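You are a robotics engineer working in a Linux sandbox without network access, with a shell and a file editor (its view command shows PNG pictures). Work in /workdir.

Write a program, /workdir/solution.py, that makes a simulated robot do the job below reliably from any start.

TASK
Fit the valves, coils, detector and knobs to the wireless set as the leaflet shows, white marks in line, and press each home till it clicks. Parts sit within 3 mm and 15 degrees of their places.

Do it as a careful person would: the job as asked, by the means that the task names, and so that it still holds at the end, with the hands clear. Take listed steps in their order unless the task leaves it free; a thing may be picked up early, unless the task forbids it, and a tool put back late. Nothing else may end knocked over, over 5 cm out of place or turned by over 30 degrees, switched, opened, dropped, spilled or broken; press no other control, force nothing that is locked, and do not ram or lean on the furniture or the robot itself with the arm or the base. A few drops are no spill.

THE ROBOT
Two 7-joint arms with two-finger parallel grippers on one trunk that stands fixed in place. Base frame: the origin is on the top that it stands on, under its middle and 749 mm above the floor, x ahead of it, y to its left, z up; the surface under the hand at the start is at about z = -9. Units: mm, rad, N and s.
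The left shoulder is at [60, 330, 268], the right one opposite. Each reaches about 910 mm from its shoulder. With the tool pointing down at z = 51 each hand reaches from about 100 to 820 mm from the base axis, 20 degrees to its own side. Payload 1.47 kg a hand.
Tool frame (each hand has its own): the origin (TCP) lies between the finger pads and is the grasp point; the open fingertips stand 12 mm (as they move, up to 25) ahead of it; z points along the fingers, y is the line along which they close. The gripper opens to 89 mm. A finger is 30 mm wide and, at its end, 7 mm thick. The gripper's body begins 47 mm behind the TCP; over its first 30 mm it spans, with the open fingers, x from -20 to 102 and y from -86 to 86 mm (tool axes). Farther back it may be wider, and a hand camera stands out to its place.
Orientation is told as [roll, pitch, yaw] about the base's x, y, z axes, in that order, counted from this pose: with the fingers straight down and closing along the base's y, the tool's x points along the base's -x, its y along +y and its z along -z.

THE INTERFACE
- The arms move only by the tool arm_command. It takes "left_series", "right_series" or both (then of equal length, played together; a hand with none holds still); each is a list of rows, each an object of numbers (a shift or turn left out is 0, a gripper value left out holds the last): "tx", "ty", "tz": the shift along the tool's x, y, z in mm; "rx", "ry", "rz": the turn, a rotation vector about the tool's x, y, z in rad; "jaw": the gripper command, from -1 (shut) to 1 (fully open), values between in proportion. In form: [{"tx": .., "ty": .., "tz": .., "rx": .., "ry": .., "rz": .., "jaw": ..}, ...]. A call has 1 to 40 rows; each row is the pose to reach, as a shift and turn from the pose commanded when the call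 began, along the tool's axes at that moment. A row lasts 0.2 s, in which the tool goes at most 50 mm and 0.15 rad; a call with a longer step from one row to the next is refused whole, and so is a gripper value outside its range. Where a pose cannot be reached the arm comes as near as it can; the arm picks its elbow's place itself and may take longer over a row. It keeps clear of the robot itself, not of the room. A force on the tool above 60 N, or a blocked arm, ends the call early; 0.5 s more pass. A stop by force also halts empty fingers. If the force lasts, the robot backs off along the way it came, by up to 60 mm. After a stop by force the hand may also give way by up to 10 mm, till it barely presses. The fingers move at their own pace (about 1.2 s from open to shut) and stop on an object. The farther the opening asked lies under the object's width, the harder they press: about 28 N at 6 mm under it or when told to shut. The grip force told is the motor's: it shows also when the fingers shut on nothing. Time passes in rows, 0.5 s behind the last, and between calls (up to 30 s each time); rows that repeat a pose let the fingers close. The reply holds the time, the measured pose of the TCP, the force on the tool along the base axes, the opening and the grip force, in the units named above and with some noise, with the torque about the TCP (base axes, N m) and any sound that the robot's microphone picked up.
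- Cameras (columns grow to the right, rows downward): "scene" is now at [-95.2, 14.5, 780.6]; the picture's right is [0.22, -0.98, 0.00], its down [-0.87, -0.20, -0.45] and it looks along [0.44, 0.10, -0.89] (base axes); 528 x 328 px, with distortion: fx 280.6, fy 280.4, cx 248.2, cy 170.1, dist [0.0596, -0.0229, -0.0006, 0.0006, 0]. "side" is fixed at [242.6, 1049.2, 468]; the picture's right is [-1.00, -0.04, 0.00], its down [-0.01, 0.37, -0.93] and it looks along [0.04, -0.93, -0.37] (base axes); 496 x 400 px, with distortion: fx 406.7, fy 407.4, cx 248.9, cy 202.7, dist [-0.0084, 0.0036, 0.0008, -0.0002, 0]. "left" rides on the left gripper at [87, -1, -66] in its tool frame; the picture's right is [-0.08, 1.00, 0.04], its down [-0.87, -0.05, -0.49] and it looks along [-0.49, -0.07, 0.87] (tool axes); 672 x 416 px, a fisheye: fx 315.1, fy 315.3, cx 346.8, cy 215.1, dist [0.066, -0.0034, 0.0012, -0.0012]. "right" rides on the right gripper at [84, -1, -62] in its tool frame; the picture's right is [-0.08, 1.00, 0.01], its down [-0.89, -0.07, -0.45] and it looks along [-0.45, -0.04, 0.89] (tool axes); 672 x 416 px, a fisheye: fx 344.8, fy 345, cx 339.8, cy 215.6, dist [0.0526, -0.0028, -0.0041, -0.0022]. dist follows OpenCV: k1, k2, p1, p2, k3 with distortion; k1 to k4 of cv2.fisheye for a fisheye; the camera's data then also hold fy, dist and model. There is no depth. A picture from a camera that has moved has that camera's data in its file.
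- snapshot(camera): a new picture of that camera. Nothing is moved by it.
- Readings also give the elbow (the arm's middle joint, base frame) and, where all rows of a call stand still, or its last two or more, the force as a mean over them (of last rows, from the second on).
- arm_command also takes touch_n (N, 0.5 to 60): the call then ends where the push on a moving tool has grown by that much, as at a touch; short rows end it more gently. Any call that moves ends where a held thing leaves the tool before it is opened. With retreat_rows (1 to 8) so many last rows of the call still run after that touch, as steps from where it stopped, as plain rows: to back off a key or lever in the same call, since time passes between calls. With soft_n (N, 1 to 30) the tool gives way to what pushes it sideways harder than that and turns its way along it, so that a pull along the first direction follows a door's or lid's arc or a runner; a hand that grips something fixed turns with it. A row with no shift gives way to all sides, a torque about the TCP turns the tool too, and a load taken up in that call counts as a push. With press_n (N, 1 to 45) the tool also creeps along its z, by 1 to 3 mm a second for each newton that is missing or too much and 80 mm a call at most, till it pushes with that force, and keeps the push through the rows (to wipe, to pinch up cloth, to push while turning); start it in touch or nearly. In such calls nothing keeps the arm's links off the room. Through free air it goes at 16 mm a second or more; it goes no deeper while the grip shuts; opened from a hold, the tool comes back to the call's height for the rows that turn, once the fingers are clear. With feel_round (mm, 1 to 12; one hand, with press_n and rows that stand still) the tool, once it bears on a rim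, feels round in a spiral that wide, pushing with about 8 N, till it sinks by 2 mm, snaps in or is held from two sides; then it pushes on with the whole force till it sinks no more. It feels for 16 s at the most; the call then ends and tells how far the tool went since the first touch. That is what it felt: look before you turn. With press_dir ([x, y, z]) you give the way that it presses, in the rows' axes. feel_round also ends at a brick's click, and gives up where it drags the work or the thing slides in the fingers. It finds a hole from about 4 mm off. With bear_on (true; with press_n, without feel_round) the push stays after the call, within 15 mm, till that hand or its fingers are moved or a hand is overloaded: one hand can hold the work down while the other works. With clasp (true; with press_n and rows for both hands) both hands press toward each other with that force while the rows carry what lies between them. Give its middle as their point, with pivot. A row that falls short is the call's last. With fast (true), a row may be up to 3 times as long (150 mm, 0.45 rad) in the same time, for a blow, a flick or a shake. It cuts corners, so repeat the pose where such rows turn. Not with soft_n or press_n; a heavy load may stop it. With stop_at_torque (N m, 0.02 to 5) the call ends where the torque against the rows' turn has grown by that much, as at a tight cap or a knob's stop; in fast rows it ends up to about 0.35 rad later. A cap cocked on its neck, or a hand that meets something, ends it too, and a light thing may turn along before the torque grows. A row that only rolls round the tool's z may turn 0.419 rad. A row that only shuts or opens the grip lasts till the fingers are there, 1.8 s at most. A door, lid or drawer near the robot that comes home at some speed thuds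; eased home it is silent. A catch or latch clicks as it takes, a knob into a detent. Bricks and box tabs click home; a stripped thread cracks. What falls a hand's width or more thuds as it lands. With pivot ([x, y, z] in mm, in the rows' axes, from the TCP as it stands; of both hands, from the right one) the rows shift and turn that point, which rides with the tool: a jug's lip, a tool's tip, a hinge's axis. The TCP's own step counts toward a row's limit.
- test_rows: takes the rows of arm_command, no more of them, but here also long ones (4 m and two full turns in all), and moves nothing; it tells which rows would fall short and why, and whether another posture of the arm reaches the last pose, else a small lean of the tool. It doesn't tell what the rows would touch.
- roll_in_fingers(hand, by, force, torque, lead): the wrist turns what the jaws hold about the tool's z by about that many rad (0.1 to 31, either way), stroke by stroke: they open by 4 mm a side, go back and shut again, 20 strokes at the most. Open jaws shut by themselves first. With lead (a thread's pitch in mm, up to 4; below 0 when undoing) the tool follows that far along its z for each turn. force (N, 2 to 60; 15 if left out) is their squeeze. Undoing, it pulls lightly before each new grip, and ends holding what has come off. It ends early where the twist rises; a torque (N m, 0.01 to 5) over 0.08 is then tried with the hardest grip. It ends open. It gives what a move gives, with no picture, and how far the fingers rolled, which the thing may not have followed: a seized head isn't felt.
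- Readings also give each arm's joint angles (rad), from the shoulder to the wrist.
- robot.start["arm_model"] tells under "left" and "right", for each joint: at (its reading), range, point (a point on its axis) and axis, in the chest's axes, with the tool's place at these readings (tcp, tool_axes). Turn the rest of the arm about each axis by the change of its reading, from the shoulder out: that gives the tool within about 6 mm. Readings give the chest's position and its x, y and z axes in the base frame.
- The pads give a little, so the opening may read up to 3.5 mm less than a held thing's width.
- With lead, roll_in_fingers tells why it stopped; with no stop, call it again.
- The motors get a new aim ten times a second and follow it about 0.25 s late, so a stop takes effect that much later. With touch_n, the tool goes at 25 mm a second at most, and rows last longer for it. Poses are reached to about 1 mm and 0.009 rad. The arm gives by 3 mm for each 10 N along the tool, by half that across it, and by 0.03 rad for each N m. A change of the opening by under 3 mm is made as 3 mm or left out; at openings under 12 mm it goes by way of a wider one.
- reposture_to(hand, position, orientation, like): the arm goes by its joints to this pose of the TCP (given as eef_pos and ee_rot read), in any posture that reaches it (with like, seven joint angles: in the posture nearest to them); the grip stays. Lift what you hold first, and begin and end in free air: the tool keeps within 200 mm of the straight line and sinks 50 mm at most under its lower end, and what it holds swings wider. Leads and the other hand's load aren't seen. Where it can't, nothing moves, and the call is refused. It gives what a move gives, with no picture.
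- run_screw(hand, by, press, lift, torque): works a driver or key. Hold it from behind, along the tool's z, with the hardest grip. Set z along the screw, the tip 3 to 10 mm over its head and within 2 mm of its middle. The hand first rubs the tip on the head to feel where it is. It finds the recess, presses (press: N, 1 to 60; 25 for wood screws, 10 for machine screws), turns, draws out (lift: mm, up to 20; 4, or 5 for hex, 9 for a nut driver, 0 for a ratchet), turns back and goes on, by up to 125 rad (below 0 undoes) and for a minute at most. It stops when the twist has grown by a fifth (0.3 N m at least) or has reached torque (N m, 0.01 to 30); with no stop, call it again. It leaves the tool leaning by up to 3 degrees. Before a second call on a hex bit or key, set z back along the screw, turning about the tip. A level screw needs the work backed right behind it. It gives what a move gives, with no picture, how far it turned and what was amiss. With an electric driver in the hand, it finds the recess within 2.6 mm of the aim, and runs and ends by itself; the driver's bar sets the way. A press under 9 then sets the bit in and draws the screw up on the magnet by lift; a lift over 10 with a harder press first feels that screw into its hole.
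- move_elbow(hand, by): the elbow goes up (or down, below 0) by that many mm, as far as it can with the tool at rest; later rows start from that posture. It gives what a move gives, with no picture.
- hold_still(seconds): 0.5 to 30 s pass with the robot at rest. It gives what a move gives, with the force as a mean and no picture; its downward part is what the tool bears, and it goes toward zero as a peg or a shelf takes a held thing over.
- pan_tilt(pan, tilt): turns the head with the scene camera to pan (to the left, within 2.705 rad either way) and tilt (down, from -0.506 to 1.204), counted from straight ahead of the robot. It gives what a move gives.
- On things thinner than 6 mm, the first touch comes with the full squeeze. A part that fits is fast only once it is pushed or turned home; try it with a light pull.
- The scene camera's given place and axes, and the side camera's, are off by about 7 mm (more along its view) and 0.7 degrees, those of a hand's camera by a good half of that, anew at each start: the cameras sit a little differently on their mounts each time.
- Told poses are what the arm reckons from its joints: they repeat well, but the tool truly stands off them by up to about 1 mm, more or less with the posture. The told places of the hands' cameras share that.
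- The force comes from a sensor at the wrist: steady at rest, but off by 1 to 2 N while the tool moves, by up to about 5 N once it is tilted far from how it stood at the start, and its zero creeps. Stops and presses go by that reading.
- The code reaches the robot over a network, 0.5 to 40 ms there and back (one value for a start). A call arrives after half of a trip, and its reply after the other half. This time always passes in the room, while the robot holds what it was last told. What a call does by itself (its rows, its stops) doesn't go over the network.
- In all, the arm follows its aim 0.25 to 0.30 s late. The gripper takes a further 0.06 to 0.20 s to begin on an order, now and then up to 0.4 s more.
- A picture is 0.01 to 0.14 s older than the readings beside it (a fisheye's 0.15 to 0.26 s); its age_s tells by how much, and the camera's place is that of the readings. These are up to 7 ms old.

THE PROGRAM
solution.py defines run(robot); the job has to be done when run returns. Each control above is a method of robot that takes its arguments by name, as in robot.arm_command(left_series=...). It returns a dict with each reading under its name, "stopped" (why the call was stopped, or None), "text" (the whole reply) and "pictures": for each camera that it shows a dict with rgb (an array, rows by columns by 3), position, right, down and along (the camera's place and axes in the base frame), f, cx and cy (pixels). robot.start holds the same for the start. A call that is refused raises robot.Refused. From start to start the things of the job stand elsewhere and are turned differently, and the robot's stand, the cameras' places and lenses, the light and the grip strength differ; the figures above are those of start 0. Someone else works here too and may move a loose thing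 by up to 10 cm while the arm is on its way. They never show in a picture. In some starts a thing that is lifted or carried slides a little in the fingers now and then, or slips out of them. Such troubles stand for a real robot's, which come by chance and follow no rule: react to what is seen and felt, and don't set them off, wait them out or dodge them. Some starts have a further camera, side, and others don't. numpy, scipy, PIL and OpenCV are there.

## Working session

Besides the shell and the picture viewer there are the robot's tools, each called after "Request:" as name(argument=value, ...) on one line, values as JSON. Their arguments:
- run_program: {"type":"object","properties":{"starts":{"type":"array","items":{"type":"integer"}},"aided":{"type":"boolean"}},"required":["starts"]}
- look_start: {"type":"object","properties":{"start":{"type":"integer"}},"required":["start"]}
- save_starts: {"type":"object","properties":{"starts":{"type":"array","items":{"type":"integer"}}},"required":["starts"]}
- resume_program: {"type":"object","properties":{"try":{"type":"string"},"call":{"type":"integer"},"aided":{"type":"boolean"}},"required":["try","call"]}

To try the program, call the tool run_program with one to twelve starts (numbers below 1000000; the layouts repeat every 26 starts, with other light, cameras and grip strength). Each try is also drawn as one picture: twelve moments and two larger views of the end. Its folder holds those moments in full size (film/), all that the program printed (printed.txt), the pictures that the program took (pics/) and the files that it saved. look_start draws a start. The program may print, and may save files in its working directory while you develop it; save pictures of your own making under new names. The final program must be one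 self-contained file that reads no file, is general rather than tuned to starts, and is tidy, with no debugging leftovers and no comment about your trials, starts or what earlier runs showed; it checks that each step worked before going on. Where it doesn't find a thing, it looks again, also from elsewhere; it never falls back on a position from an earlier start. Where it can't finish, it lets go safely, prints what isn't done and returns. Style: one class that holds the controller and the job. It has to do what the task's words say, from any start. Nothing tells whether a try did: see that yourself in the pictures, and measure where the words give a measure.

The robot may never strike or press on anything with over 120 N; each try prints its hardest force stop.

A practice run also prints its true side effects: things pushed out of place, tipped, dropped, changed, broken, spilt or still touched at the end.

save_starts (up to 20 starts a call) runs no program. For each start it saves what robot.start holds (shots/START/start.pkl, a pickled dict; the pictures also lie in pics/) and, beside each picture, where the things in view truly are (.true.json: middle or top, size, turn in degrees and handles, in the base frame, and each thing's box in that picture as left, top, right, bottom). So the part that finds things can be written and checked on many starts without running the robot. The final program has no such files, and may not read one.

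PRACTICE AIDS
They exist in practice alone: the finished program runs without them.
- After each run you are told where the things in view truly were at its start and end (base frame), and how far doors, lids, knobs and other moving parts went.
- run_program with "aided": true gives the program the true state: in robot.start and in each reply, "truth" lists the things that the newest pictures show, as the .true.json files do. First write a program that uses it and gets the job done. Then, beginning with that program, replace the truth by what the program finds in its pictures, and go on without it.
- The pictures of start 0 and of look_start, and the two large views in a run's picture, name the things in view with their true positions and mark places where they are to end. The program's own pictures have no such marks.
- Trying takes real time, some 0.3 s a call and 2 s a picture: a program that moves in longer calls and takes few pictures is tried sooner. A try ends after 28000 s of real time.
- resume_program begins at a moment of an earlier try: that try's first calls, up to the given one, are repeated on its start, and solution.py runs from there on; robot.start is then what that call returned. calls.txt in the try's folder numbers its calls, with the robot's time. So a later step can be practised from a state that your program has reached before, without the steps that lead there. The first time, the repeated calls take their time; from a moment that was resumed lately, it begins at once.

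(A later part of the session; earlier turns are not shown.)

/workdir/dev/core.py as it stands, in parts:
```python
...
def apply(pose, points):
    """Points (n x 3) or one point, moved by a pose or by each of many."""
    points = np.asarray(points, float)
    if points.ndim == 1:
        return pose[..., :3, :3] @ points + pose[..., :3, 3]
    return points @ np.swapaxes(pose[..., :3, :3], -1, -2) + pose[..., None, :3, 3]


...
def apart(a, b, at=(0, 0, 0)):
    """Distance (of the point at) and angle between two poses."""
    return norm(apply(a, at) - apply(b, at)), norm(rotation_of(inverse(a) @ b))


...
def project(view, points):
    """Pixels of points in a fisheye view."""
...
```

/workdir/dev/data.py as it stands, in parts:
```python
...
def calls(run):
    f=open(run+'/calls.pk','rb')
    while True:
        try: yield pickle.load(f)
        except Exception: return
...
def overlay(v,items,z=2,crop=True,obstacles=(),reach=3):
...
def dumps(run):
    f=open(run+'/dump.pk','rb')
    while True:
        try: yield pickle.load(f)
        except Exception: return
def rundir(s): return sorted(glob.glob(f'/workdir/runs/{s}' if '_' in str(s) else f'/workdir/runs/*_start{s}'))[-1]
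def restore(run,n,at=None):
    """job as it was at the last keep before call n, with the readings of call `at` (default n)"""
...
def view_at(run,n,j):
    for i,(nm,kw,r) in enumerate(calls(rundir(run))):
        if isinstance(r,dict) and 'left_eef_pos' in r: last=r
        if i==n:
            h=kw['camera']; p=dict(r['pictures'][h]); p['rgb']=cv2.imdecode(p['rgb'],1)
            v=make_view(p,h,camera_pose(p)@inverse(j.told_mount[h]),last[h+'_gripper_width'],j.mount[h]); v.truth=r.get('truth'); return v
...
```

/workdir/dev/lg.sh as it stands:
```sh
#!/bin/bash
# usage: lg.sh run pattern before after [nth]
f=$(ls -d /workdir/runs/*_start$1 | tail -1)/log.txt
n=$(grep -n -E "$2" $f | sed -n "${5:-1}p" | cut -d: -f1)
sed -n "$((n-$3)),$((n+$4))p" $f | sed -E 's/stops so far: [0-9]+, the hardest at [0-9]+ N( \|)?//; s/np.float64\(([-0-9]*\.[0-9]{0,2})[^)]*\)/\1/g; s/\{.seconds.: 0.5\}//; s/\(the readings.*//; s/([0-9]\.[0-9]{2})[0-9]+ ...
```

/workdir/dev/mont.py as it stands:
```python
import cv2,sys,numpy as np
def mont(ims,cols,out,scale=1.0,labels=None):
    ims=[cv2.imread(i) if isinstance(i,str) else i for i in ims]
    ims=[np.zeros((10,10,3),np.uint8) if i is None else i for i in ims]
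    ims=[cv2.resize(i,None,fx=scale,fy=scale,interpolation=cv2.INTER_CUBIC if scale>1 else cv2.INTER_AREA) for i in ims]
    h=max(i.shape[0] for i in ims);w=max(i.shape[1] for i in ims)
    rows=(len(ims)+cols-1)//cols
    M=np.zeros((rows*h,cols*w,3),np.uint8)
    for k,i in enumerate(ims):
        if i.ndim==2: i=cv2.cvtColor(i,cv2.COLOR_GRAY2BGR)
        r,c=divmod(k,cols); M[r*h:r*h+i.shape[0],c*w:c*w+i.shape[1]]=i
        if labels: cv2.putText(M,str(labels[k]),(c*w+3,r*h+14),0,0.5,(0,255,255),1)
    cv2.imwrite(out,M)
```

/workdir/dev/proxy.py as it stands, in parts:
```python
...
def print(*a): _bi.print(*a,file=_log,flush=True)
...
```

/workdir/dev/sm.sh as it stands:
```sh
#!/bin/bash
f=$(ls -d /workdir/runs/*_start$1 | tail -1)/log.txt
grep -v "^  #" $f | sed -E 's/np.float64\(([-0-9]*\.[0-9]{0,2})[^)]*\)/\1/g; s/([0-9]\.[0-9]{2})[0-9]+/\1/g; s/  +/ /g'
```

```bash
cd /workdir/dev; ./lg.sh 427 "PRESS crystal detector False" 24 72 | cut -c1-190 | grep -v " snap "
```

```text
  #254 travel/<genexpr>/swing r t399.3 p[491.8, 102.1, 335.3] F[-0.7, -0.7, 0.0] w37.6 g27.2  
  #255 travel/move/follow r t401.3 p[492.4, 102.8, 173.8] F[-0.7, -0.8, 0.2] w37.6 g27.1  
  #256 next_step/deliver/look r t402.3 p[492.3, 102.7, 173.7] F[-0.6, -0.8, 0.1] w37.6 g27.6  
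in hand 0.73  0.98
grip [-0.03  0.05 -0.03] [ 0.  0. -0.] OFF [0.17 1.31 1.66] yaw 0.5 tilt 0
deck 0.70 [1.25 0.21 0.02]
  #258 insert/move/follow r t404.7 p[492.8, 101.4, 131.3] F[-0.5, -0.7, -0.1] w37.6 g27.3 {'touch_n': 7} 
  #259 deliver/insert/look r t405.8 p[492.8, 101.6, 131.8] F[-0.4, -0.8, -0.1] w37.6 g27.3  
in hand 0.69  0.94
grip [-0.    0.05 -0.  ] [ 0.  0. -0.] OFF [-0.42  1.29  1.2 ] yaw -0.0 tilt 0
deck 0.70 [ 0.86 -0.18  0.03]
  #261 line_up/move/follow r t408.0 p[495.3, 102.2, 122.9] F[-0.2, -1.0, -0.6] w37.6 g27.1   cpu 0.8
  #262 line_up/move/follow r t409.0 p[494.2, 102.3, 123.9] F[-0.5, -0.8, -0.2] w37.6 g27.2  
  #263 feel_in/move/follow r t410.7 p[494.3, 103.0, 121.0] F[-0.4, -0.6, 0.5] w37.6 g26.9 {'touch_n': 5} stopped in row 6 (right hand): TOUCH
probe [0. 0.] -1.5
  #264 rise/move/follow r t411.6 p[493.8, 102.4, 125.7] F[-0.5, -0.7, 0.0] w37.6 g27.3  
  #265 line_up/move/follow r t412.6 p[492.0, 102.9, 123.4] F[-0.5, -0.9, 0.1] w37.6 g26.9  
  #266 line_up/move/follow r t413.6 p[493.1, 102.6, 122.9] F[-0.1, -0.8, -0.3] w37.6 g27.5  
  #267 line_up/move/follow r t414.6 p[492.1, 102.7, 123.9] F[-0.5, -0.7, -0.3] w37.6 g27.7  
  #268 feel_in/move/follow r t416.5 p[492.3, 102.8, 113.6] F[-0.2, -1.0, -0.1] w37.6 g27.9 {'touch_n': 5} 
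probe [-1.62  0.5 ] 5.9
  #269 press/move/follow r t417.5 p[486.6, 106.1, 112.9] F[-5.6, -0.4, 0.7] w37.6 g27.2   stopped in row 3 (right hand): the force on the tool passed its limit at 60 N 
PRESS crystal detector False 0 5.4
  #270 press/move/follow r t418.2 p[486.6, 106.2, 112.9] F[-5.6, -0.6, 0.7] w37.6 g27.1  
  #271 insert/let_go/set_jaw r t419.8 p[486.4, 106.2, 112.9] F[-0.3, -0.8, 0.8] w46.4 g0.0  
  #272 rise/move/follow r t421.4 p[490.2, 104.5, 168.0] F[-0.4, -0.6, 0.3] w46.4 g0.2  
  #273 press_from_above/touch/set_jaw l t424.1 p[106.5, 720.1, 401.5] F[0.2, 0.1, -0.4] w0.0 g22.7  
  #274 rise/move/follow r t426.3 p[489.0, 105.4, 287.0] F[-0.2, -1.1, 0.5] w46.4 g0.2  
  #275 <genexpr>/swing/swing r t428.4 p[533.2, -519.3, 368.7] F[-0.6, -0.5, 0.8] w46.4 g0.0  
  #276 travel/<genexpr>/swing r t431.3 p[107.9, -720.5, 441.5] F[-0.4, 0.0, 0.4] w46.4 g0.1  
  #277 travel/move/follow r t432.2 p[106.9, -720.4, 403.1] F[-0.6, 0.0, 0.1] w46.4 g0.0  
  #278 <genexpr>/swing/swing l t434.9 p[471.0, 550.9, 299.7] F[0.4, 0.2, -0.4] w0.0 g22.4  
  #279 travel/<genexpr>/swing l t437.4 p[513.2, 98.0, 183.9] F[0.2, 0.3, -0.3] w0.0 g22.4  
  #280 touch/move/follow l t439.7 p[512.8, 95.8, 159.0] F[0.4, 0.2, -0.2] w0.0 g22.5 {'touch_n': 4} 
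  #281 touch/move/follow l t442.5 p[513.0, 95.3, 131.8] F[0.4, 0.0, -0.3] w0.0 g23.6 {'touch_n': 3} 
  #283 press/move/follow l t445.3 p[513.0, 95.2, 129.2] F[-0.2, 0.3, 2.3] w0.0 g22.9  
  #284 press/move/follow l t446.4 p[513.0, 95.2, 129.1] F[-1.9, 1.2, 5.9] w0.0 g22.7  
  #285 press/move/follow l t447.6 p[513.0, 95.2, 129.1] F[-3.0, 1.9, 7.7] w0.0 g22.4  
  #286 press/move/follow l t448.8 p[513.0, 95.3, 129.0] F[-2.3, 1.8, 10.4] w0.0 g22.8  
PRESS crystal detector [-2.53  1.55 10.1 ] 0.13
  #287 press/move/follow l t449.7 p[511.9, 95.6, 129.1] F[-0.5, 0.4, 0.7] w0.0 g22.6  
  #288 rise/move/follow l t450.7 p[512.8, 96.1, 184.5] F[0.2, 0.1, -0.6] w0.0 g23.0  
  #289 travel/<genexpr>/swing l t453.1 p[634.2, -62.4, 127.0] F[0.2, 0.3, -0.4] w0.0 g23.1  
  #290 spot/look_at/look l t454.2 p[634.3, -62.5, 127.1] F[0.2, 0.2, -0.4] w0.0 g22.8  
  #292 travel/<genexpr>/swing l t455.9 p[680.5, 18.2, 213.8] F[0.4, 0.1, -0.2] w0.0 g22.6  
  #293 travel/move/follow l t458.2 p[680.1, 15.9, 92.7] F[0.3, 0.3, -0.1] w0.0 g22.5  
  #294 spot/look_at/look l t459.2 p[680.2, 16.2, 92.6] F[0.3, 0.4, 0.0] w0.0 g22.7  
spot purple coil [(0.76, 0, -0.02), (0.48, 0, -0.02), (0.08, 42, 1.0)]
located OFF [-0.5   0.32 -0.34] yaw -0.2 tilt 91
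PLAN purple coil right True 5.4 (70, 1.5) [692.1  -74.89   7.11] [532.01 158.75  73.54]
  #296 next_step/take/set_jaw r t463.1 p[107.9, -720.2, 402.1] F[-0.7, -0.1, 0.3] w52.4 g0.1   cpu 2.6
  #297 <genexpr>/swing/swing l t464.6 p[584.1, 567.3, 257.0] F[0.0, 0.6, -0.2] w0.0 g23.4  
  #298 travel/<genexpr>/swing l t466.9 p[108.4, 719.6, 402.8] F[0.3, -0.1, -0.3] w0.0 g22.2  
  #299 <genexpr>/swing/swing r t468.9 p[518.2, -595.3, 392.4] F[-0.4, -0.4, 0.5] w52.4 g0.1  
  #300 travel/<genexpr>/swing r t471.6 p[661.5, -73.6, 364.3] F[-0.6, -0.1, 0.4] w52.4 g0.1  
  #301 travel/move/follow r t474.6 p[661.3, -72.7, 82.5] F[0.0, -0.3, 0.9] w52.4 g0.0  
  #302 next_step/take/look r t475.6 p[660.9, -72.9, 82.5] F[-0.2, -0.3, 0.2] w52.4 g0.0  
confirm 0.86 (0.11, 0.00)
  both 0.87 (0.06, 0.00) low 0.00 [-0.    1.   -0.02] OFF [-0.61  0.37 -0.34] yaw 0.1 tilt 91
  #304 take/move/follow r t476.9 p[660.9, -72.5, 63.5] F[-0.2, -0.3, 0.5] w52.4 g0.1  
  #305 take/move/follow r t479.6 p[661.0, -72.7, 28.2] F[-0.5, -0.6, 0.0] w52.4 g0.1 {'touch_n': 7} 
  #306 next_step/take/set_jaw r t481.7 p[661.2, -72.5, 28.3] F[-0.4, -0.6, 2.7] w43.2 g27.6  
  #307 rise/move/follow r t483.3 p[661.1, -73.0, 82.8] F[-0.6, -0.7, 0.0] w43.2 g26.6  
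  #308 next_step/take/look r t484.3 p[661.2, -72.8, 82.7] F[-0.4, -0.7, 0.0] w43.2 g27.2  
in hand 0.91  1.16
grip [0.03 0.41 0.02] [-0.04 -0.    0.04] OFF [-0.49  0.63  0.07] yaw 1.0 tilt 91
GOAL purple coil True 3.9 [532.01 158.75  73.54]
  #310 rise/move/follow r t485.7 p[660.7, -72.3, 161.7] F[-0.3, -0.4, -0.5] w43.2 g27.1  
  #311 travel/<genexpr>/swing r t490.2 p[511.1, 164.7, 250.4] F[-0.6, -1.6, -0.2] w43.2 g27.4  
  #312 travel/move/follow r t491.6 p[510.9, 165.5, 170.6] F[-1.0, -1.6, 0.3] w43.2 g27.5  
  #313 next_step/deliver/look r t492.6 p[510.9, 165.0, 170.4] F[-0.5, -1.7, 0.0] w43.2 g27.7  
in hand 0.92  1.17
grip [0.02 0.11 0.02] [-0.03 -0.    0.04] OFF [-0.1   0.85  1.22] yaw -0.3 tilt 1
deck 0.56 [-7.95  3.63  0.  ]
  #315 insert/move/follow r t495.1 p[511.3, 165.1, 127.0] F[-0.8, -1.6, -0.1] w43.2 g27.2 {'touch_n': 7} 
  #316 deliver/insert/look r t496.1 p[511.4, 165.0, 127.2] F[-0.6, -1.6, -0.2] w43.2 g27.4  
in hand 0.93  1.18
grip [0.01 0.02 0.01] [-0.03 -0.    0.03] OFF [0.37 0.89 1.13] yaw 0.2 tilt 0
deck 0.35 [ 2.74 -0.82  0.02]
  #318 line_up/move/follow r t497.5 p[511.4, 164.7, 119.9] F[-0.5, -1.9, 0.2] w43.2 g27.3  
  #319 feel_in/move/follow r t499.2 p[510.9, 165.3, 116.8] F[-0.9, -1.7, 1.1] w43.2 g27.3 {'touch_n': 5}  stopped in row 6 (right hand): TOUCH
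probe [0. 0.] -1.5
  #320 rise/move/follow r t500.2 p[510.8, 165.1, 121.5] F[-1.1, -2.2, -0.1] w43.2 g27.5  
  #321 line_up/move/follow r t501.1 p[509.7, 165.1, 119.5] F[-0.5, -2.3, -0.2] w43.2 g27.4  
  #322 feel_in/move/follow r t502.7 p[508.7, 165.8, 116.8] F[-0.5, -1.9, 0.9] w43.2 g28.0 {'touch_n': 5}  stopped in row 5 (right hand): TOUCH
probe [-1.62  0.51] -1.5
  #323 rise/move/follow r t503.6 p[509.6, 164.5, 121.7] F[-0.5, -2.0, 0.0] w43.2 g27.2  
  #324 line_up/move/follow r t504.8 p[513.6, 163.2, 119.5] F[-0.7, -2.1, 0.1] w43.2 g27.4  
```

```bash
cd /workdir/dev; grep -H "passed its limit" ../runs/02*/log.txt | cut -c1-150; cat > tmp.py <<'E'
from data import *
import re
for run in '027_start427','024_start297','027_start419':
    r=rundir(run); n=int(re.search(r'#(\d+) .*passed its limit',open(r+'/log.txt').read())[1]); print(run,n)
    for i,(nm,kw,x) in enumerate(calls(r)):
        if n-6<=i<=n+3 and nm=='arm_command':
            h='left' if 'left_series' in kw else 'right'
            print(i,x['time_s'],np.array(x[h+'_joint angles']),x[h+'_eef_pos'],x[h+'_ee_rot'],x[h+'_elbow'],len(kw[h+'_series']),np.array(list(kw[h+'_series'][-1].values())))
            if i==n: print([l for l in x['text'].splitlines() if not l.startswith(('left_','right_','chest'))])
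        if i>n+3: break
E
OMP_NUM_THREADS=1 python3 tmp.py
```

```text
../runs/024_start297/log.txt:  #258 feel_in/move/follow r t401.7 p[485.6, 107.0, 119.1] F[-3.6, 4.0, 2.9] w37.6 g27.6 {'touch_n': 5} stops so far: 1, 
../runs/027_start419/log.txt:  #275 press/move/follow l t425.9 p[282.6, -152.9, 95.1] F[-1.5, 0.2, 0.6] w25.9 g22.7  heard: snap | stops so far: 1, th
../runs/027_start427/log.txt:  #269 press/move/follow r t417.5 p[486.6, 106.1, 112.9] F[-5.6, -0.4, 0.7] w37.6 g27.2  stops so far: 1, the hardest at 
027_start427 269
263 410.7 [ 1.02  0.5  -0.1   1.8  -0.78  0.79 -1.35] [494.3, 103.0, 121.0] [0.007, -0.611, -0.304] [161.0, -174.3, 501.1] 7 [ 5.93  0.03  8.57  0.   -0.    0.  ]
264 411.6 [ 1.02  0.49 -0.1   1.8  -0.78  0.8  -1.36] [493.8, 102.4, 125.7] [0.005, -0.611, -0.304] [160.0, -175.9, 502.9] 2 [-2.87  0.03 -4.1   0.    0.    0.  ]
265 412.6 [ 1.02  0.49 -0.09  1.8  -0.77  0.8  -1.36] [492.0, 102.9, 123.4] [0.003, -0.602, -0.302] [160.2, -175.8, 501.9] 2 [ 2.77 -0.64  1.13  0.    0.01 -0.  ]
266 413.6 [ 1.02  0.49 -0.09  1.8  -0.77  0.8  -1.36] [493.1, 102.6, 122.9] [0.003, -0.602, -0.302] [161.1, -175.8, 501.9] 2 [-0.5   0.15  0.24 -0.   -0.    0.  ]
267 414.6 [ 1.02  0.49 -0.09  1.8  -0.77  0.8  -1.36] [492.1, 102.7, 123.9] [0.003, -0.602, -0.302] [160.1, -176.0, 503.1] 2 [ 0.16  0.12 -0.81 -0.   -0.    0.  ]
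268 416.5 [ 1.02  0.5  -0.1   1.81 -0.78  0.78 -1.35] [492.3, 102.8, 113.6] [0.003, -0.602, -0.302] [162.1, -172.8, 499.1] 7 [ 5.58  0.29  8.81 -0.   -0.    0.  ]
269 417.5 [ 1.02  0.5  -0.09  1.81 -0.77  0.78 -1.35] [486.6, 106.1, 112.9] [0.008, -0.588, -0.297] [162.2, -173.8, 499.9] 3 [ 0.81 -0.04  1.26  0.    0.   -0.  ]
['time_s: 417.5', "right joints allow a turn about the tool's z of: [5.236, -1.745]", 'head pan, tilt: [-0.178, 0.976]', 'stops so far: 1, the hardest at 60 N', 'stopped in row 3 (right hand): the force on the tool passed its limit at 60 N (the readings are from after the stop); the commanded pose is now the measured one']
270 418.2 [ 1.02  0.5  -0.09  1.81 -0.77  0.78 -1.35] [486.6, 106.2, 112.9] [0.009, -0.588, -0.295] [162.2, -173.8, 499.9] 1 [-0.  0. -0.  0. -0.  0.]
271 419.8 [ 1.02  0.5  -0.09  1.81 -0.77  0.78 -1.35] [486.4, 106.2, 112.9] [0.009, -0.59, -0.299] [161.9, -173.2, 499.8] 2 [0.05]
272 421.4 [ 1.    0.41 -0.06  1.78 -0.72  0.87 -1.44] [490.2, 104.5, 168.0] [0.009, -0.59, -0.299] [152.1, -191.9, 515.0] 5 [-30.51   0.37 -45.76   0.    -0.     0.  ]
024_start297 258
252 394.9 [ 1.05  0.47 -0.12  1.81 -0.76  0.81 -1.36] [490.6, 101.9, 130.6] [0.001, -0.614, -0.305] [155.0, -177.0, 505.0] 4 [25.46  1.58 36.02  0.01  0.    0.01]
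255 397.2 [ 1.04  0.49 -0.12  1.8  -0.77  0.8  -1.36] [492.3, 102.5, 123.6] [-0.002, -0.611, -0.3] [158.0, -174.0, 502.0] 3 [ 3.78  0.42  6.52 -0.    0.   -0.  ]
256 398.2 [ 1.05  0.49 -0.12  1.8  -0.77  0.8  -1.36] [491.1, 102.6, 123.3] [-0.002, -0.611, -0.3] [156.9, -174.0, 502.0] 2 [ 0.63 -0.63 -0.32 -0.    0.    0.  ]
257 399.2 [ 1.04  0.48 -0.12  1.82 -0.77  0.78 -1.35] [491.0, 101.3, 123.5] [0.01, -0.607, -0.306] [157.0, -176.1, 503.0] 2 [-0.5  -0.37  0.11 -0.    0.    0.  ]
258 401.7 [ 1.05  0.5  -0.11  1.8  -0.76  0.8  -1.34] [485.6, 107.0, 119.1] [0.005, -0.606, -0.309] [156.9, -171.9, 501.1] 7 [ 5.56  0.82  8.33  0.01 -0.   -0.  ]
['time_s: 401.7', "right joints allow a turn about the tool's z of: [5.236, -1.745]", 'head pan, tilt: [-0.065, 1.014]', 'stops so far: 1, the hardest at 60 N', 'stopped in row 7 (right hand): the force on the tool passed its limit at 60 N (the readings are from after the stop); the commanded pose is now the measured one']
259 402.7 [ 1.05  0.48 -0.11  1.81 -0.77  0.8  -1.35] [486.2, 104.9, 123.4] [0.005, -0.607, -0.302] [156.0, -175.1, 503.0] 2 [-2.85  0.02 -4.11 -0.   -0.   -0.  ]
260 403.9 [ 1.04  0.48 -0.12  1.82 -0.77  0.79 -1.36] [491.0, 99.8, 123.7] [0.003, -0.609, -0.3] [156.9, -177.1, 504.0] 3 [-4.06 -2.92  3.53 -0.   -0.   -0.  ]
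261 404.8 [ 1.04  0.48 -0.12  1.81 -0.77  0.81 -1.36] [491.0, 100.2, 123.8] [-0.009, -0.613, -0.297] [157.2, -175.0, 503.1] 2 [ 1.72  2.34 -0.95  0.   -0.    0.  ]
027_start419 275
269 419.2 [ 1.    0.78  0.28  1.28 -0.27  1.6  -0.09] [283.2, -154.5, 103.7] [-0.007, -0.494, 1.737] [176.8, 119.2, 442.0] 3 [ 0.31  0.19  1.54 -0.    0.    0.  ]
270 420.3 [ 1.    0.78  0.28  1.29 -0.27  1.6  -0.09] [283.1, -154.4, 103.7] [-0.007, -0.492, 1.737] [176.8, 119.2, 442.0] 3 [ 0.19  0.07  1.61 -0.    0.    0.  ]
271 421.5 [ 1.    0.78  0.28  1.29 -0.27  1.6  -0.09] [283.2, -154.4, 103.7] [-0.007, -0.492, 1.737] [176.8, 119.2, 442.0] 3 [ 0.35  0.12  1.52 -0.    0.    0.  ]
272 422.6 [ 1.    0.77  0.28  1.29 -0.27  1.59 -0.09] [283.1, -154.2, 103.4] [-0.007, -0.49, 1.737] [177.1, 119.0, 442.9] 3 [ 0.14  0.17  1.64 -0.    0.    0.  ]
273 423.8 [ 1.    0.77  0.28  1.29 -0.27  1.59 -0.09] [283.0, -154.2, 103.4] [-0.009, -0.489, 1.738] [176.8, 119.9, 443.0] 3 [ 0.29  0.22  1.55 -0.    0.    0.  ]
274 424.9 [ 1.    0.77  0.28  1.29 -0.27  1.59 -0.09] [283.0, -154.2, 103.2] [-0.01, -0.49, 1.738] [176.9, 119.0, 443.0] 3 [ 0.3   0.07  1.55 -0.    0.    0.  ]
275 425.9 [ 1.    0.77  0.28  1.32 -0.27  1.56 -0.08] [282.6, -152.9, 95.1] [-0.007, -0.483, 1.74] [178.2, 121.1, 444.1] 3 [ 0.11  0.12  1.65 -0.    0.    0.  ]
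['time_s: 425.9', "left joints allow a turn about the tool's z of: [3.316, -3.665]", 'head pan, tilt: [-0.117, 1.112]', 'heard: snap', 'stops so far: 1, the hardest at 60 N', 'stopped in row 2 (left hand): the force on the tool passed its limit at 60 N (the readings are from after the stop); the commanded pose is now the measured one']
276 426.6 [ 1.    0.77  0.28  1.32 -0.27  1.56 -0.08] [282.6, -152.9, 95.1] [-0.007, -0.483, 1.74] [178.2, 121.1, 444.1] 1 [-0.  0.  0. -0. -0. -0.]
277 427.7 [ 1.    0.78  0.28  1.31 -0.27  1.57 -0.08] [282.6, -153.0, 95.0] [-0.011, -0.492, 1.742] [178.1, 119.0, 442.2] 2 [-0.22]
278 429.3 [ 1.    0.72  0.29  1.24 -0.26  1.7  -0.1 ] [282.4, -153.1, 150.4] [-0.011, -0.491, 1.74] [172.0, 126.1, 454.0] 5 [-25.54  -0.34 -48.71  -0.    -0.    -0.  ]
```

```bash
cd /workdir/dev; ls -t | head -40 | tr '\n' ' '; ls -d ../runs/020* ../runs/022*| tr '\n' ' '; echo; ./sm.sh 417 | grep -A16 "TROUBLE crystal" | cut -c1-150; ./sm.sh 427 | grep -B5 "no longer" | sed -n 1,14p | cut -c1-170; ./sm.sh 427 | grep "^deck" | tail -7;  grep -h "^deck" ../runs/02[34567]*/log.txt | awk '$2<0.52' | sed -E 's/([0-9]\.[0-9]{2})[0-9]+/\1/g; s/ +/ /g' | sort | tr '\n' ';'
```

```text
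tmp.py core.py lint.py proxy.py tsurvey.py tmp2.py t9.py x_exp.py x_run.py x_flip.py tspot.py troute.py self.pk data.py tslip.py tgrip.py t4c.py tdrop.py x_drop.py x_true.py x_survey.py tyaw.py tself.py truth_dump.py tmem.py tblk.py t8.py t7.py t6.py t5.py t4b.py t4.py t3.py t2.py t19.py t18.py t17.py t16.py t15.py t14.py ../runs/020_start208 ../runs/020_start209 ../runs/020_start210 ../runs/020_start213 ../runs/020_start220 ../runs/022_start236 
TROUBLE crystal detector it slipped out of the fingers
spot crystal detector [(0.1, 18, 0.98), (0.05, 61, -0.0), (-0.02, 45, 1.0)]
spot crystal detector [(0.1, 6, 1.0), (0.09, 26, 0.0), (0.04, 16, 1.0)]
spot crystal detector [(0.16, 17, 0.95), (0.06, 53, -0.0), (0.01, 42, 1.0)]
spot crystal detector [(0.07, 1, 0.0), (0.07, 7, -0.0), (0.03, 25, 1.0)]
spot crystal detector [(0.04, 4, 0.0), (-0.15, 114, 1.0), (-0.16, 135, 0.0)]
spot crystal detector [(0.02, 1, 0.0), (-0.06, 63, 1.0), (-0.1, 78, 1.0)]
spot crystal detector [(0.01, 76, 1.0), (0.01, 6, 0.0), (0.0, 79, -0.0)]
spot crystal detector [(0.02, 2, 0.0), (-0.01, 82, 1.0), (-0.06, 78, 1.0)]
spot crystal detector [(0.07, 74, 0.98), (0.03, 3, -0.0), (-0.01, 74, -0.0)]
LOST crystal detector LookupError('it is nowhere to be seen')
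spot orange coil [(0.64, 0, -0.02), (0.43, 0, -0.02), (0.06, 48, 1.0)]
spot purple coil [(0.8, 0, -0.02), (0.51, 0, -0.02), (0.1, 46, 1.0)]
located OFF [-0.36 0.03 0.24] yaw 0.1 tilt 91
PLAN purple coil left True 2.8 (25, 1.6) [481.93 423.72 5.73] [254.93 214.81 77.76]
confirm 0.86 (0.95, 0.00)
 both 0.88 (0.52, 0.00) low 0.01 [-0. 1. -0.02] OFF [-1.28 0.14 0.25] yaw 0.3 tilt 91
TROUBLE purple coil it does not click
spot purple coil [(0.23, 16, 0.95), (0.07, 55, 0.91), (0.06, 32, -0.02)]
located OFF [19.05 -6.57 32.26] yaw 0.3 tilt 102
PLAN purple coil right True 0.4 (0, 0.3) [513.74 162.2 81.79] [522.6 162.06 73.64]
confirm 0.22 (3.37, 0.15)
TROUBLE purple coil it is no longer where it was
spot purple coil [(0.31, 8, 1.0), (0.17, 30, 1.0), (0.16, 66, 0.91)]
located OFF [ 24.05 -12.63 32.15] yaw 0.6 tilt 102
PLAN purple coil right True 0.0 (0, 0.0) [514.05 161.37 80.51] [522.6 162.06 73.64]
confirm 0.27 (4.17, 0.02)
TROUBLE purple coil it is no longer where it was
spot purple coil [(0.2, 2, 0.98), (0.19, 8, 1.0), (0.12, 34, 1.0)]
located OFF [ 24.53 -12.67 33.81] yaw 0.7 tilt 102
PLAN purple coil right True 0.5 (0, 0.5) [515.01 165.6 82.59] [522.6 162.06 73.64]
deck 0.70 [ 0.86 -0.18 0.03]
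deck 0.56 [-7.95 3.63 0. ]
deck 0.35 [ 2.74 -0.82 0.02]
deck 0.77 [-10.45 3.34 0.01]
deck 0.74 [-0.2 0.1 0.03]
deck 0.82 [0.11 0.28 0.01]
deck 0.65 [ 0.09 -0.39 0.04]
deck 0.0 [-0.01 0.01 -0. ];deck 0.16 [-0.06 0.07 -0. ];deck 0.16 [-0.91 -0.45 0. ];deck 0.19 [-0.07 -0.98 0.01];deck 0.20 [ 0.2 -1.11 -0. ];deck 0.21 [1.8 0.74 0.01];deck 0.35 [ 2.74 -0.82 0.02];deck 0.42 [ 0.17 -0.06 -0. ];deck 0.43 [ 1.5 -2.36 -0. ];deck 0.43 [-0.08 -0.39 0.03];deck 0.44 [ 0.97 -1.37 -0. ];deck 0.44 [-0.61 -1.74 -0.01];deck 0.46 [ 1.23 -1.07 -0.01];deck 0.46 [-0.34 0.24 0.05];deck 0.46 [-0.6 -1.49 0. ];deck 0.47 [ 0.75 0.13 -0.01];deck 0.47 [ 0.92 -0.69 -0. ];deck 0.48 [ 1.28 -1.72 0.01];deck 0.48 [-2.34 0.42 0.04];deck 0.49 [ 0.1 -0.47 0.02];deck 0.49 [ 0.34 0.22 -0.03];deck 0.50 [ 0.02 0.01 -0.01];deck 0.50 [-0.31 -0. 0.02];deck 0.50 [-0.68 -0.16 0.02];deck 0.51 [ 0.07 0.16 -0. ];deck 0.51 [ 0.73 -1.17 -0. ];deck 0.51 [-0.14 -0.46 0.06];deck 0.51 [-0.18 -0.35 0.05];deck 0.51 [-0.27 -0.17 -0.02];deck 0.51 [-0.89 -0.26 0.02];deck 0.51 [-1.4 -0.34 0.02];deck 0.51 [-3.35 -0.27 0.01];deck 0.51 [-3.92 -0.18 0.01];
```

```bash
cd /workdir/dev; ./sm.sh 419 | awk '/^PLAN tuning/{n++} n>=2' | sed -n 1,48p | cut -c1-130 | grep -v "^deck\|^spot\|^GOAL"
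```

```text
PLAN tuning knob left True 3.8 (15, 3.2) [62.76 83.66 -0.01] [ 281.84 -142.56 64.32]
confirm 0.83 (0.43, 0.04)
 both 0.81 (0.20, 0.00) low -0.02 [0. 0. 1.] OFF [0.44 0.03 0.45] yaw 0.7 tilt 0
in hand 0.75 1.00
grip [-0.17 0.1 -0.18] [ 0. 0. -0.] OFF [ 0.57 -0.43 55.53] yaw 0.7 tilt 0
in hand 0.51 0.76
grip [0.05 0.14 0.04] [-0. 0. 0.] OFF [ 18.87 -108.74 67.18] yaw -1.0 tilt 0
in hand 0.41 SLID 0.68
grip [ 3.88 -0.02 -1.31] [-0.22 13.71 0.12] OFF [ 18.31 -109.61 24.79] yaw -1.6 tilt 0
probe [0. 0.] -1.4
probe [ 0.28 -1.68] -1.3
probe [-0.28 1.68] -2.1
probe [-1.34 -1.08] -1.3
probe [ 1.62 -0.59] -1.5
probe [-1.62 0.59] -1.9
probe [1.34 1.08] -1.6
probe [ 0.55 -3.35] 5.2
PRESS tuning knob False 26 7.2
TROUBLE tuning knob it did not find its way in
in hand 0.64 0.89
grip [-0.19 -0.1 -0.17] [-0. 0. 0.] OFF [ 17.83 -106.79 67.45] yaw -1.5 tilt 0
in hand 0.48 0.73
grip [-0.06 0.02 -0.06] [-0. -0. 0.] OFF [ 17.94 -107.59 24.13] yaw -1.5 tilt 0
probe [0. 0.] -1.4
probe [ 0.27 -1.68] -1.2
probe [-0.27 1.68] -1.9
probe [-1.34 -1.08] -1.4
probe [ 1.62 -0.6 ] -1.2
probe [-1.62 0.6 ] -1.9
probe [1.34 1.08] -1.6
probe [ 0.55 -3.36] 5.2
PRESS tuning knob [-1.45 4.48 33.77] 6.38
located OFF [ 0.11 -0. 0.1 ] yaw 124.6 tilt 0
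hole 0.03
PLAN small knob left True 0.2 (0, 0.2) [341.11 334. -0. ] [271.99 -86.88 64.31]
confirm 0.89 (0.31, 0.03)
 both 0.94 (0.17, 8.08) low 0.00 [ 0. -0. 1.] OFF [-0.13 -0.03 0.1 ] yaw 123.2 tilt 0
in hand 0.48 0.73
grip [-0.15 0.08 -0.16] [-0. -0. 0.] OFF [ 0.12 -0.04 -0.26] yaw 123.1 tilt 0
```

```bash
cd /workdir/dev; cat tslip.py tdrop.py x_drop.py; grep -c "SLID" ../runs/02*/log.txt | grep -v ":0" | sed 's/..\/runs\///; s/\/log.txt//' | tr '\n' ' '; cat > tmp.py <<'E'
from data import *
ims=[]
for run in '027_start419','026_start392':
    D=[d for d in dumps(rundir(run)) if d[0]=='grip']
    i=[k for k,d in enumerate(D) if apart(d[6],d[7])[1]>.1][0]
    for d,P in (D[i-2],D[i-2][7]),(D[i],D[i][6]),(D[i],D[i][7]):
        j,p=restore(run,d[1]); v=view_at(run,d[1],j); v.rgb=255*(v.rgb/255)**.6
        im=overlay(v,[(p.model,P)],z=2,crop=False,reach=4); c=(2*project(v,apply(P,p.middle))).astype(int)
        ims.append(cv2.getRectSubPix(im,(480,400),tuple(map(float,c))))
cv2.imwrite('../v/a.png',np.vstack([np.hstack(ims[:3]),np.hstack(ims[3:])]))
E
OMP_NUM_THREADS=1 python3 tmp.py
```

```text
from data import *
import re
# for every slip: the call, and the truth of the part before and after
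for run in sorted(sum([glob.glob('/workdir/runs/'+a) for a in sys.argv[1:]],[])):
    L=open(run+'/log.txt').read().splitlines(); ev=[]; lifts=0
    for i,l in enumerate(L):
        if 'take/set_jaw' in l and re.search(r' g(\d\d|[4-9])',l): lifts+=1; t0=float(re.search(r' t([\d.]+)',l)[1])
        if l.startswith('TROUBLE') and ('slipped out' in l or 'left the tool' in l):
            k=max(m for m in range(i) if L[m].startswith('  #') and re.search(r' g(\d\d|[4-9])',L[m]))
            k2=min(m for m in range(k+1,i+1) if L[m].startswith('  #') and ' g' in L[m]) if any(L[m].startswith('  #') and ' g' in L[m] for m in range(k+1,i)) else k
            ev.append((int(L[k2].split()[0][1:]),' '.join(l.split()[1:3]),lifts,t0,L[k][:100],re.sub(r'stops so far.*?N|\(the readings.*','',L[k2])[:170]))
    if not ev: continue
    C=[(i,r.get('truth')) for i,(nm,kw,r) in enumerate(calls(run)) if nm=='snapshot']
    for n,name,lifts,t0,a,b in ev:
        after=[(i,[(t['centre'],t['tilt']) for t in T if t['name']==name]) for i,T in C if i>n and T][:2]
        print(run[14:],name,'lift',lifts,'at',t0); print(a); print(b); print('     ',after)
from data import *
def cases(run):
    r=run.split('/')[-1]; f=f'/tmp/drop_{r}.pk'
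    if not os.path.exists(f):
        J=survey_job(r); J.find_all([],J.covers()); out=[]
        for d in dumps(run):
            if d[0]=='drop' and d[5] and len(d[4])>1:
                _,n,k,was,ns,t=d; V=[view_at(r,m,J) for m in ns]
                for v in V:
                    px=project(v,J.plan.points[::3,::3]); bare=(J.plan.seen&(norm(J.plan.tones)<0.1))[::3,::3]&in_frame(v,px)&(sample(uncovered(v,J.furniture,3),px)>0.9)
                    if bare.any(): v.cast=np.median(tone(sample(v.rgb,px))[bare],0)
                out.append((r,n,k,was,V,t))
        pickle.dump(out,open(f,'wb'))
    return pickle.load(open(f,'rb'))
def one(run):
    o=[]
    for r,n,k,was,V,t in cases(run):
        if len(sys.argv)>1 and str(k) not in sys.argv[1]: continue
        j,p=restore(r,n); j.furniture=[f for f in j.furniture if f.name!='fallen']; near=np.r_[was[:2,3],j.deck[2,3]]
        if norm(near[:2]-t['centre'][:2])>140: continue
        t0=time.process_time()
        for floor in j.floors(): j.sightings(p,[floor_plan(V[:1],near-170,near+170,floor,2.5,j.covers())],V[:2])
        R=sorted(getattr(p,'dbg2',[]),key=lambda x:-x[0]*x[1]); dist=lambda P:norm(apply(P,p.middle)-t['centre']); tilt=lambda P:np.degrees(np.arccos(P[2,2].clip(-1,1)))
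        g=[x for x in R if dist(x[2])<8][:2]; b=[x for x in R if dist(x[2])>=8][:2]
        f=lambda L:' '.join(f'[{s:.2f}*{h:.2f} d{dist(P):.0f} t{tilt(P):.0f}]' for s,h,P in L)
        o.append((k,f"{r[-3:]}/{k} t{t['tilt']} {'D' if t['centre'][2]>55 else 'T'} G {f(g)} B {f(b)} {time.process_time()-t0:.0f}s"))
    return o
if __name__=='__main__':
    for k,l in sorted(sum(Pool(2).map(one,sorted(glob.glob('/workdir/runs/016_*'))),[])): print(l)
def run(robot):
    global _P
    _P=Proxy(robot); j=WirelessSetJob(_P); j.take_stock(); rng=np.random.default_rng(int(abs(j.deck[0,3])*1000))
    for k,part in enumerate(j.parts):
        try:
            for _ in range(2):
                if not j.held: j.take(part)
            if not j.held: continue
            hand=j.held.hand; grips=inverse(j.held.grip)[None]
            for up in (rng.uniform(10,70),90,140):
                goals=shift(np.r_[rng.normal(0,rng.choice([2,15]),2),part.entry+up])@j.deck@part.seat@turn(np.outer(circle(8 if part.kind in('valve','knob') else 2),Z))
                cost,post=j.grip_costs(hand,part,goals,grips,1)
                if np.isfinite(cost.min()): j.travel(hand,post[cost.argmin(),0]); break
            was=j.tool(hand)@j.held.grip
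            j.set_jaw(hand,part.width+14); j.held=None; j.call('hold_still',seconds=2); j.rise(hand,60); part.pose=None
            keep(j,part); near=np.r_[was[:2,3],j.deck[2,3]]; ns=[]
            for ways in (0.1*heading(circle(6))-Z,0.5*heading(deg([30,60,90]))-Z,0.5*heading(-deg([30,60,90]))-Z):
                if j.look_at([hand],near,ways,250): ns.append(_P.n)
            T=[t for t in _P.last_truth if t['name']==part.name]
            t=min(T,key=lambda t:norm(near-t['centre'])) if T else None
            _pk.dump(('drop',_P.n,k,was,ns,t),_dump); _dump.flush()
            if t:
                j.furniture.append(obstacle('fallen',box(t['centre'],np.array([max(t['size'])]*2+[np.ptp(t['foot_top_z'])]))))
                print('DROP',part.name,round(up),np.subtract(t['centre'],near).round(),t['tilt'],t['foot_top_z'][0]-round(j.deck[2,3]))
            else: print('DROP',part.name,'gone')
        except RuntimeError as e:
            say('TROUBLE',part.name,e); j.back_off()
            if j.held: return
021_start233:4 021_start236:2 021_start242:1 021_start253:1 021_start257:1 023_start258:1 023_start266:1 023_start270:1 023_start276:2 023_start277:2 023_start279:1 023_start282:1 023_start296:2 024_start290:1 024_start297:1 024_start298:2 024_start331:2 026_start362:1 026_start366:2 026_start374:4 026_start387:1 026_start388:2 026_start392:1 026_start407:3 027_start417:1 027_start419:2 027_start420:1 027_start421:2 027_start425:1 027_start428:1 
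```

View /workdir/v/a.png

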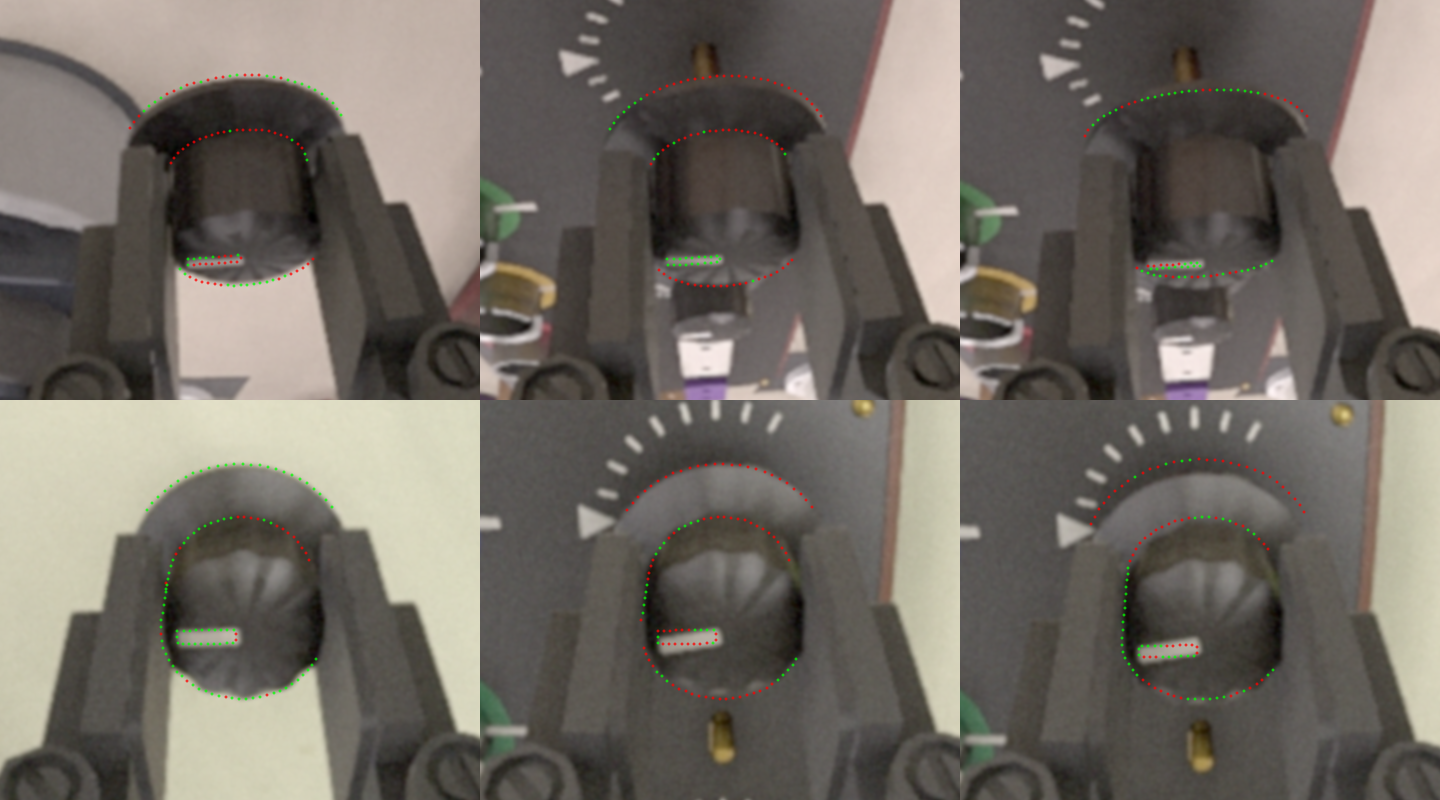

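```bash
cd /workdir/dev; cat tgrip.py; for f in ../runs/02[34567]*/log.txt; do awk -v r=${f:8:12} '/^PLAN/{p=$2" "$3} /SLID/{s=$3" "$5; getline; if($1=="mark")getline; print r,p,s,$0}' $f; done | sed -E 's/([0-9]\.[0-9]{2})[0-9]+/\1/g; s/ +/ /g; s/_start/\//' | cut -c1-150
```

```text
from data import *
def items(run):
    f='/tmp/grips_'+run.split('/')[-1]+'.pk'
    if not os.path.exists(f):
        D={d[1]:d for d in dumps(run) if d[0]=='grip'}; out=[]
        for i,(nm,kw,r) in enumerate(calls(run)):
            if isinstance(r,dict) and 'left_eef_pos' in r: last=r
            if i in D and nm=='snapshot':
                d=D[i]; out.append((d,r['pictures'][d[2]],last[d[2]+'_gripper_width'],r.get('truth')))
        pickle.dump(out,open(f,'wb'))
    P=None
    for d,p,w,T in pickle.load(open(f,'rb')):
        _,n,h,tool,cam,name,was,pose,deck,scale=d[:10]
        P=P or {q.name:q for q in make_parts(scale)}; part=P[name]
        v=make_view(dict(p,rgb=cv2.imdecode(p['rgb'],1)),h,tool,w,inverse(tool)@cam)
        T=[t for t in T or [] if t['name']==name and norm(apply(was,part.middle)-t['centre'])<40]
        yield n,v,part,was,T[0] if T else None
def centre(part,P):
    pts=np.concatenate([q.points for q in part.model]); return apply(P,part.middle)
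def one(run):
    o=[]
    for n,view,part,was,t in items(run):
        sight=frame(view.tool[:3,1],apply(was,part.middle)-view.camera[:3,3],0)[:3,:3]; grip=inverse(view.tool)@was
        pose,share=fit([view],part.model,was,(0.25,0.5,0.01,0.001,0.001,0.002),(6,4,4),axes=sight,least=90)
        if share>=0.75: continue
        pads,axes=(tip_ahead(part.width)-8)*Z,view.tool[:3,:3]; R=[(pose,share)]
        side=np.cross(grip[:3,2],Y); pen=lambda P:np.dot((0.01,0.15),apart(P,was,part.waist*Z))
        G=np.r_[grid((0,-6,6),(0,-6,6,-12),(0,-.25,.25,-.5,.5),[0]),grid([0],(0,6),(0,-.2,.2),(-.15,.15))]
        R.append(max((fit([view],part.model,view.tool@shift((x,0,z))@turn(s*Y+k*side,pads)@grip,(1.5,.5,1.5,.02,.05,.02),(12,8,5,4),axes=axes,least=90) for x,z,s,k in G),key=lambda f:f[1]-pen(f[0])))
        if R[1][1]<share+0.15 and not (t and norm(centre(part,pose)-t['centre'])>3): continue
        o.append((R[1][1]-share-pen(R[1][0]),f"{run[14:17]}/{run[-3:]}#{n} {part.name[:10]:10} t{t and t['tilt']} "+' | '.join(f"{s:.2f} e{norm(centre(part,P)-t['centre']) if t else -1:.1f} m{apart(P,was)[0]:.0f} t{np.degrees(np.arccos(P[2,2].clip(-1,1))):.0f}" for P,s in R)))
    return o
if __name__=='__main__':
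    for g,l in sorted(sum(Pool(2).map(one,sorted(glob.glob('/workdir/runs/'+sys.argv[1]))),[]),reverse=True): print(f'{g:.2f}',l)
023/258 orange coil 0.31 0.88 grip [ 0.78 -2.43 1.06] [-1.38 -1.88 -3.03] OFF [-0.34 1.52 0.15] yaw -1.7 tilt 90
023/266 orange coil 0.07 0.86 grip [1.85 8.22 4.62] [-9.07 -0.1 6.66] OFF [-2.23 -1.31 0.3 ] yaw 0.3 tilt 12
023/270 orange coil 0.42 0.90 grip [-0.66 2.76 2.54] [-2.4 -1.32 2.31] OFF [0.72 0.84 0.04] yaw 0.4 tilt 4
023/276 tuning knob 0.35 0.62 grip [ 0.44 -0.05 0.88] [ 0.19 9.36 -0.1 ] OFF [ -9.53 -112.6 67.17] yaw -1.5 tilt 0
023/276 orange coil 0.65 0.90 grip [0.55 0.34 0.43] [-0.18 1.52 0.02] OFF [-0.39 -0.25 0.32] yaw 0.4 tilt 91
023/277 purple coil 0.42 0.82 grip [1.38 0.03 1.3 ] [-0.08 -3.61 -0.13] OFF [-0.29 1.19 0.41] yaw -0.6 tilt 88
023/277 red valve 0.41 0.74 grip [0.83 0.16 7.24] [ 0.49 0.12 -0.02] OFF [-0.19 -1.23 3.41] yaw -0.9 tilt 0
023/279 red valve 0.43 0.74 grip [-3.36 0.47 7.29] [-0.51 4.02 0.38] OFF [ 0.57 0.81 -1.01] yaw -76.1 tilt 22
023/282 yellow valve 0.40 0.78 grip [ 1.18 -0.36 7.22] [ 0.27 -0.05 4.08] OFF [0.67 0.87 4.09] yaw 0.3 tilt 0
023/296 tuning knob 0.14 0.74 grip [0.03 0.11 5.68] [-0.18 2.58 0.18] OFF [ 1.42 0.29 -0.02] yaw 1.6 tilt 1
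023/296 orange coil 0.42 0.69 grip [-0.38 0.18 3.24] [-0.12 4.14 -0.26] OFF [1.27 0.37 0.85] yaw -0.0 tilt 87
024/290 yellow valve 0.59 0.89 grip [-0.6 -0.17 4.18] [ 0.23 -1.62 -0.36] OFF [-0.09 0.32 -0.61] yaw -74.6 tilt 3
024/297 crystal detector 0.31 0.81 grip [ 4.43 -0.04 2.74] [-0. 7.43 0. ] OFF [ 3.39 -1.2 -1.43] yaw 1.0 tilt 9
024/298 purple coil 0.59 0.91 grip [-1.16 1.34 0.12] [-2.17 -1.52 1.2 ] OFF [-1.26 0.54 -0.4 ] yaw -0.5 tilt 3
024/298 blue valve 0.45 0.76 grip [ 0.6 -0.25 2.85] [ 0. 0.42 -0.19] OFF [ 0.01 -1.04 1.83] yaw -76.1 tilt 2
024/331 red valve 0.40 0.81 grip [ 1.63 -0.18 1.3 ] [ 0.06 -1.77 0.05] OFF [2.1 0.07 0.95] yaw -21.0 tilt 85
024/331 red valve 0.15 0.74 grip [ 1.36 -0.11 2.37] [-0.16 -1.62 -0.4 ] OFF [-0.32 1.05 0.49] yaw -21.7 tilt 84
026/362 orange coil 0.36 0.91 grip [-0.33 -2.72 2.43] [ 3.14 0.08 -1.93] OFF [-0.63 -1.04 0.02] yaw 0.2 tilt 5
026/366 purple coil 0.59 0.90 grip [-1.28 -2.28 0.25] [ 3.03 -1.74 -2.74] OFF [ 0.67 -1.09 0.9 ] yaw -0.1 tilt 5
026/366 orange coil 0.60 0.89 grip [-2.95 -1.26 2.08] [ 1.48 -0.8 -0.93] OFF [-1.67 -1.01 -0.02] yaw -0.3 tilt 3
026/374 tuning knob 0.15 0.84 grip [ 0.35 -0.04 4.89] [-0.06 3.61 -0.26] OFF [ 0.18 -0.05 -0.61] yaw 0.1 tilt 1
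026/374 purple coil 0.46 0.90 grip [ 0.06 -2.57 0.86] [ 2.29 -1.21 -3.07] OFF [ 0.83 -1.19 0.99] yaw 0.0 tilt 4
026/374 orange coil 0.51 0.91 grip [-3.96 -1.24 2.09] [ 1.41 -3. -0.57] OFF [ 1.83 -1.52 0. ] yaw -0.5 tilt 3
026/374 blue valve 0.28 0.75 grip [3.8 0.14 3.84] [0.03 1.37 0.12] OFF [ 1.15 -0.34 2.95] yaw -74.6 tilt 4
026/387 orange coil 0.50 0.86 grip [-1.22 2.77 1.9 ] [-2.48 0.04 2.49] OFF [ -0.96 -1.62 -119.78] yaw -0.2 tilt 5
026/388 crystal detector 0.38 0.91 grip [0.7 0.11 3.79] [-0.03 0.49 -0.06] OFF [ 1.58 0.16 -1.05] yaw 0.1 tilt 2
026/388 orange coil 0.54 0.94 grip [-0.08 2.13 -0.45] [-2.61 -0.75 1.28] OFF [ 0.47 -0.93 0.88] yaw -0.2 tilt 3
026/392 tuning knob 0.42 0.68 grip [4.78 0.19 0.51] [ 0.36 14.15 -0.01] OFF [ 19.08 -109.47 25.13] yaw 0.2 tilt 0
026/407 tuning knob 0.23 0.78 grip [0.61 0.22 6.2 ] [ 0.21 2.03 -0.16] OFF [-0.37 1.15 0.33] yaw -2.5 tilt 1
026/407 purple coil 0.33 0.90 grip [-0.25 -2.97 1.65] [ 4.7 -1.24 -2.1 ] OFF [ 0.87 -0.42 0.21] yaw -0.1 tilt 4
026/407 green valve 0.54 0.80 grip [1.41 0.21 4.17] [ 0.13 -4.2 -0.14] OFF [-0.46 0.22 0.77] yaw -75.4 tilt 4
027/417 orange coil 0.43 0.91 grip [0.18 2.24 1.67] [-2.13 -0.95 1.79] OFF [-0.75 -0.05 -0.24] yaw 0.5 tilt 3
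027/419 tuning knob 0.41 0.68 grip [ 3.88 -0.02 -1.31] [-0.22 13.71 0.12] OFF [ 18.31 -109.61 24.79] yaw -1.6 tilt 0
027/419 crystal detector 0.32 0.88 grip [1.78 0.05 1.47] [ 0. 0.38 -0. ] OFF [-0.83 -0.13 1.56] yaw -0.3 tilt 1
027/420 purple coil 0.38 0.78 grip [1.07 0.23 2.44] [ 0.27 -3.98 0.23] OFF [-0.9 0.49 0.43] yaw -0.4 tilt 88
027/421 red valve 0.36 0.77 grip [-23.66 0.41 21.53] [ 0.27 -29.26 -0.15] OFF [-0.04 -0.5 -0.26] yaw -91.9 tilt 59
027/421 red valve 0.36 0.85 grip [-16.08 -0.2 4.41] [ 0.07 -13.41 0.01] OFF [-0.27 -0.07 0.05] yaw -90.6 tilt 12
027/425 purple coil 0.51 0.85 grip [1.25 0.02 1.55] [ 0.2 2.64 -0.29] OFF [-0.49 -0.68 -0.22] yaw -0.0 tilt 2
027/428 red valve 0.55 0.83 grip [ 0.37 -0.03 2.14] [ 0.03 -1.4 0.11] OFF [ 0.38 -1.12 -0.45] yaw -10.2 tilt 87
```

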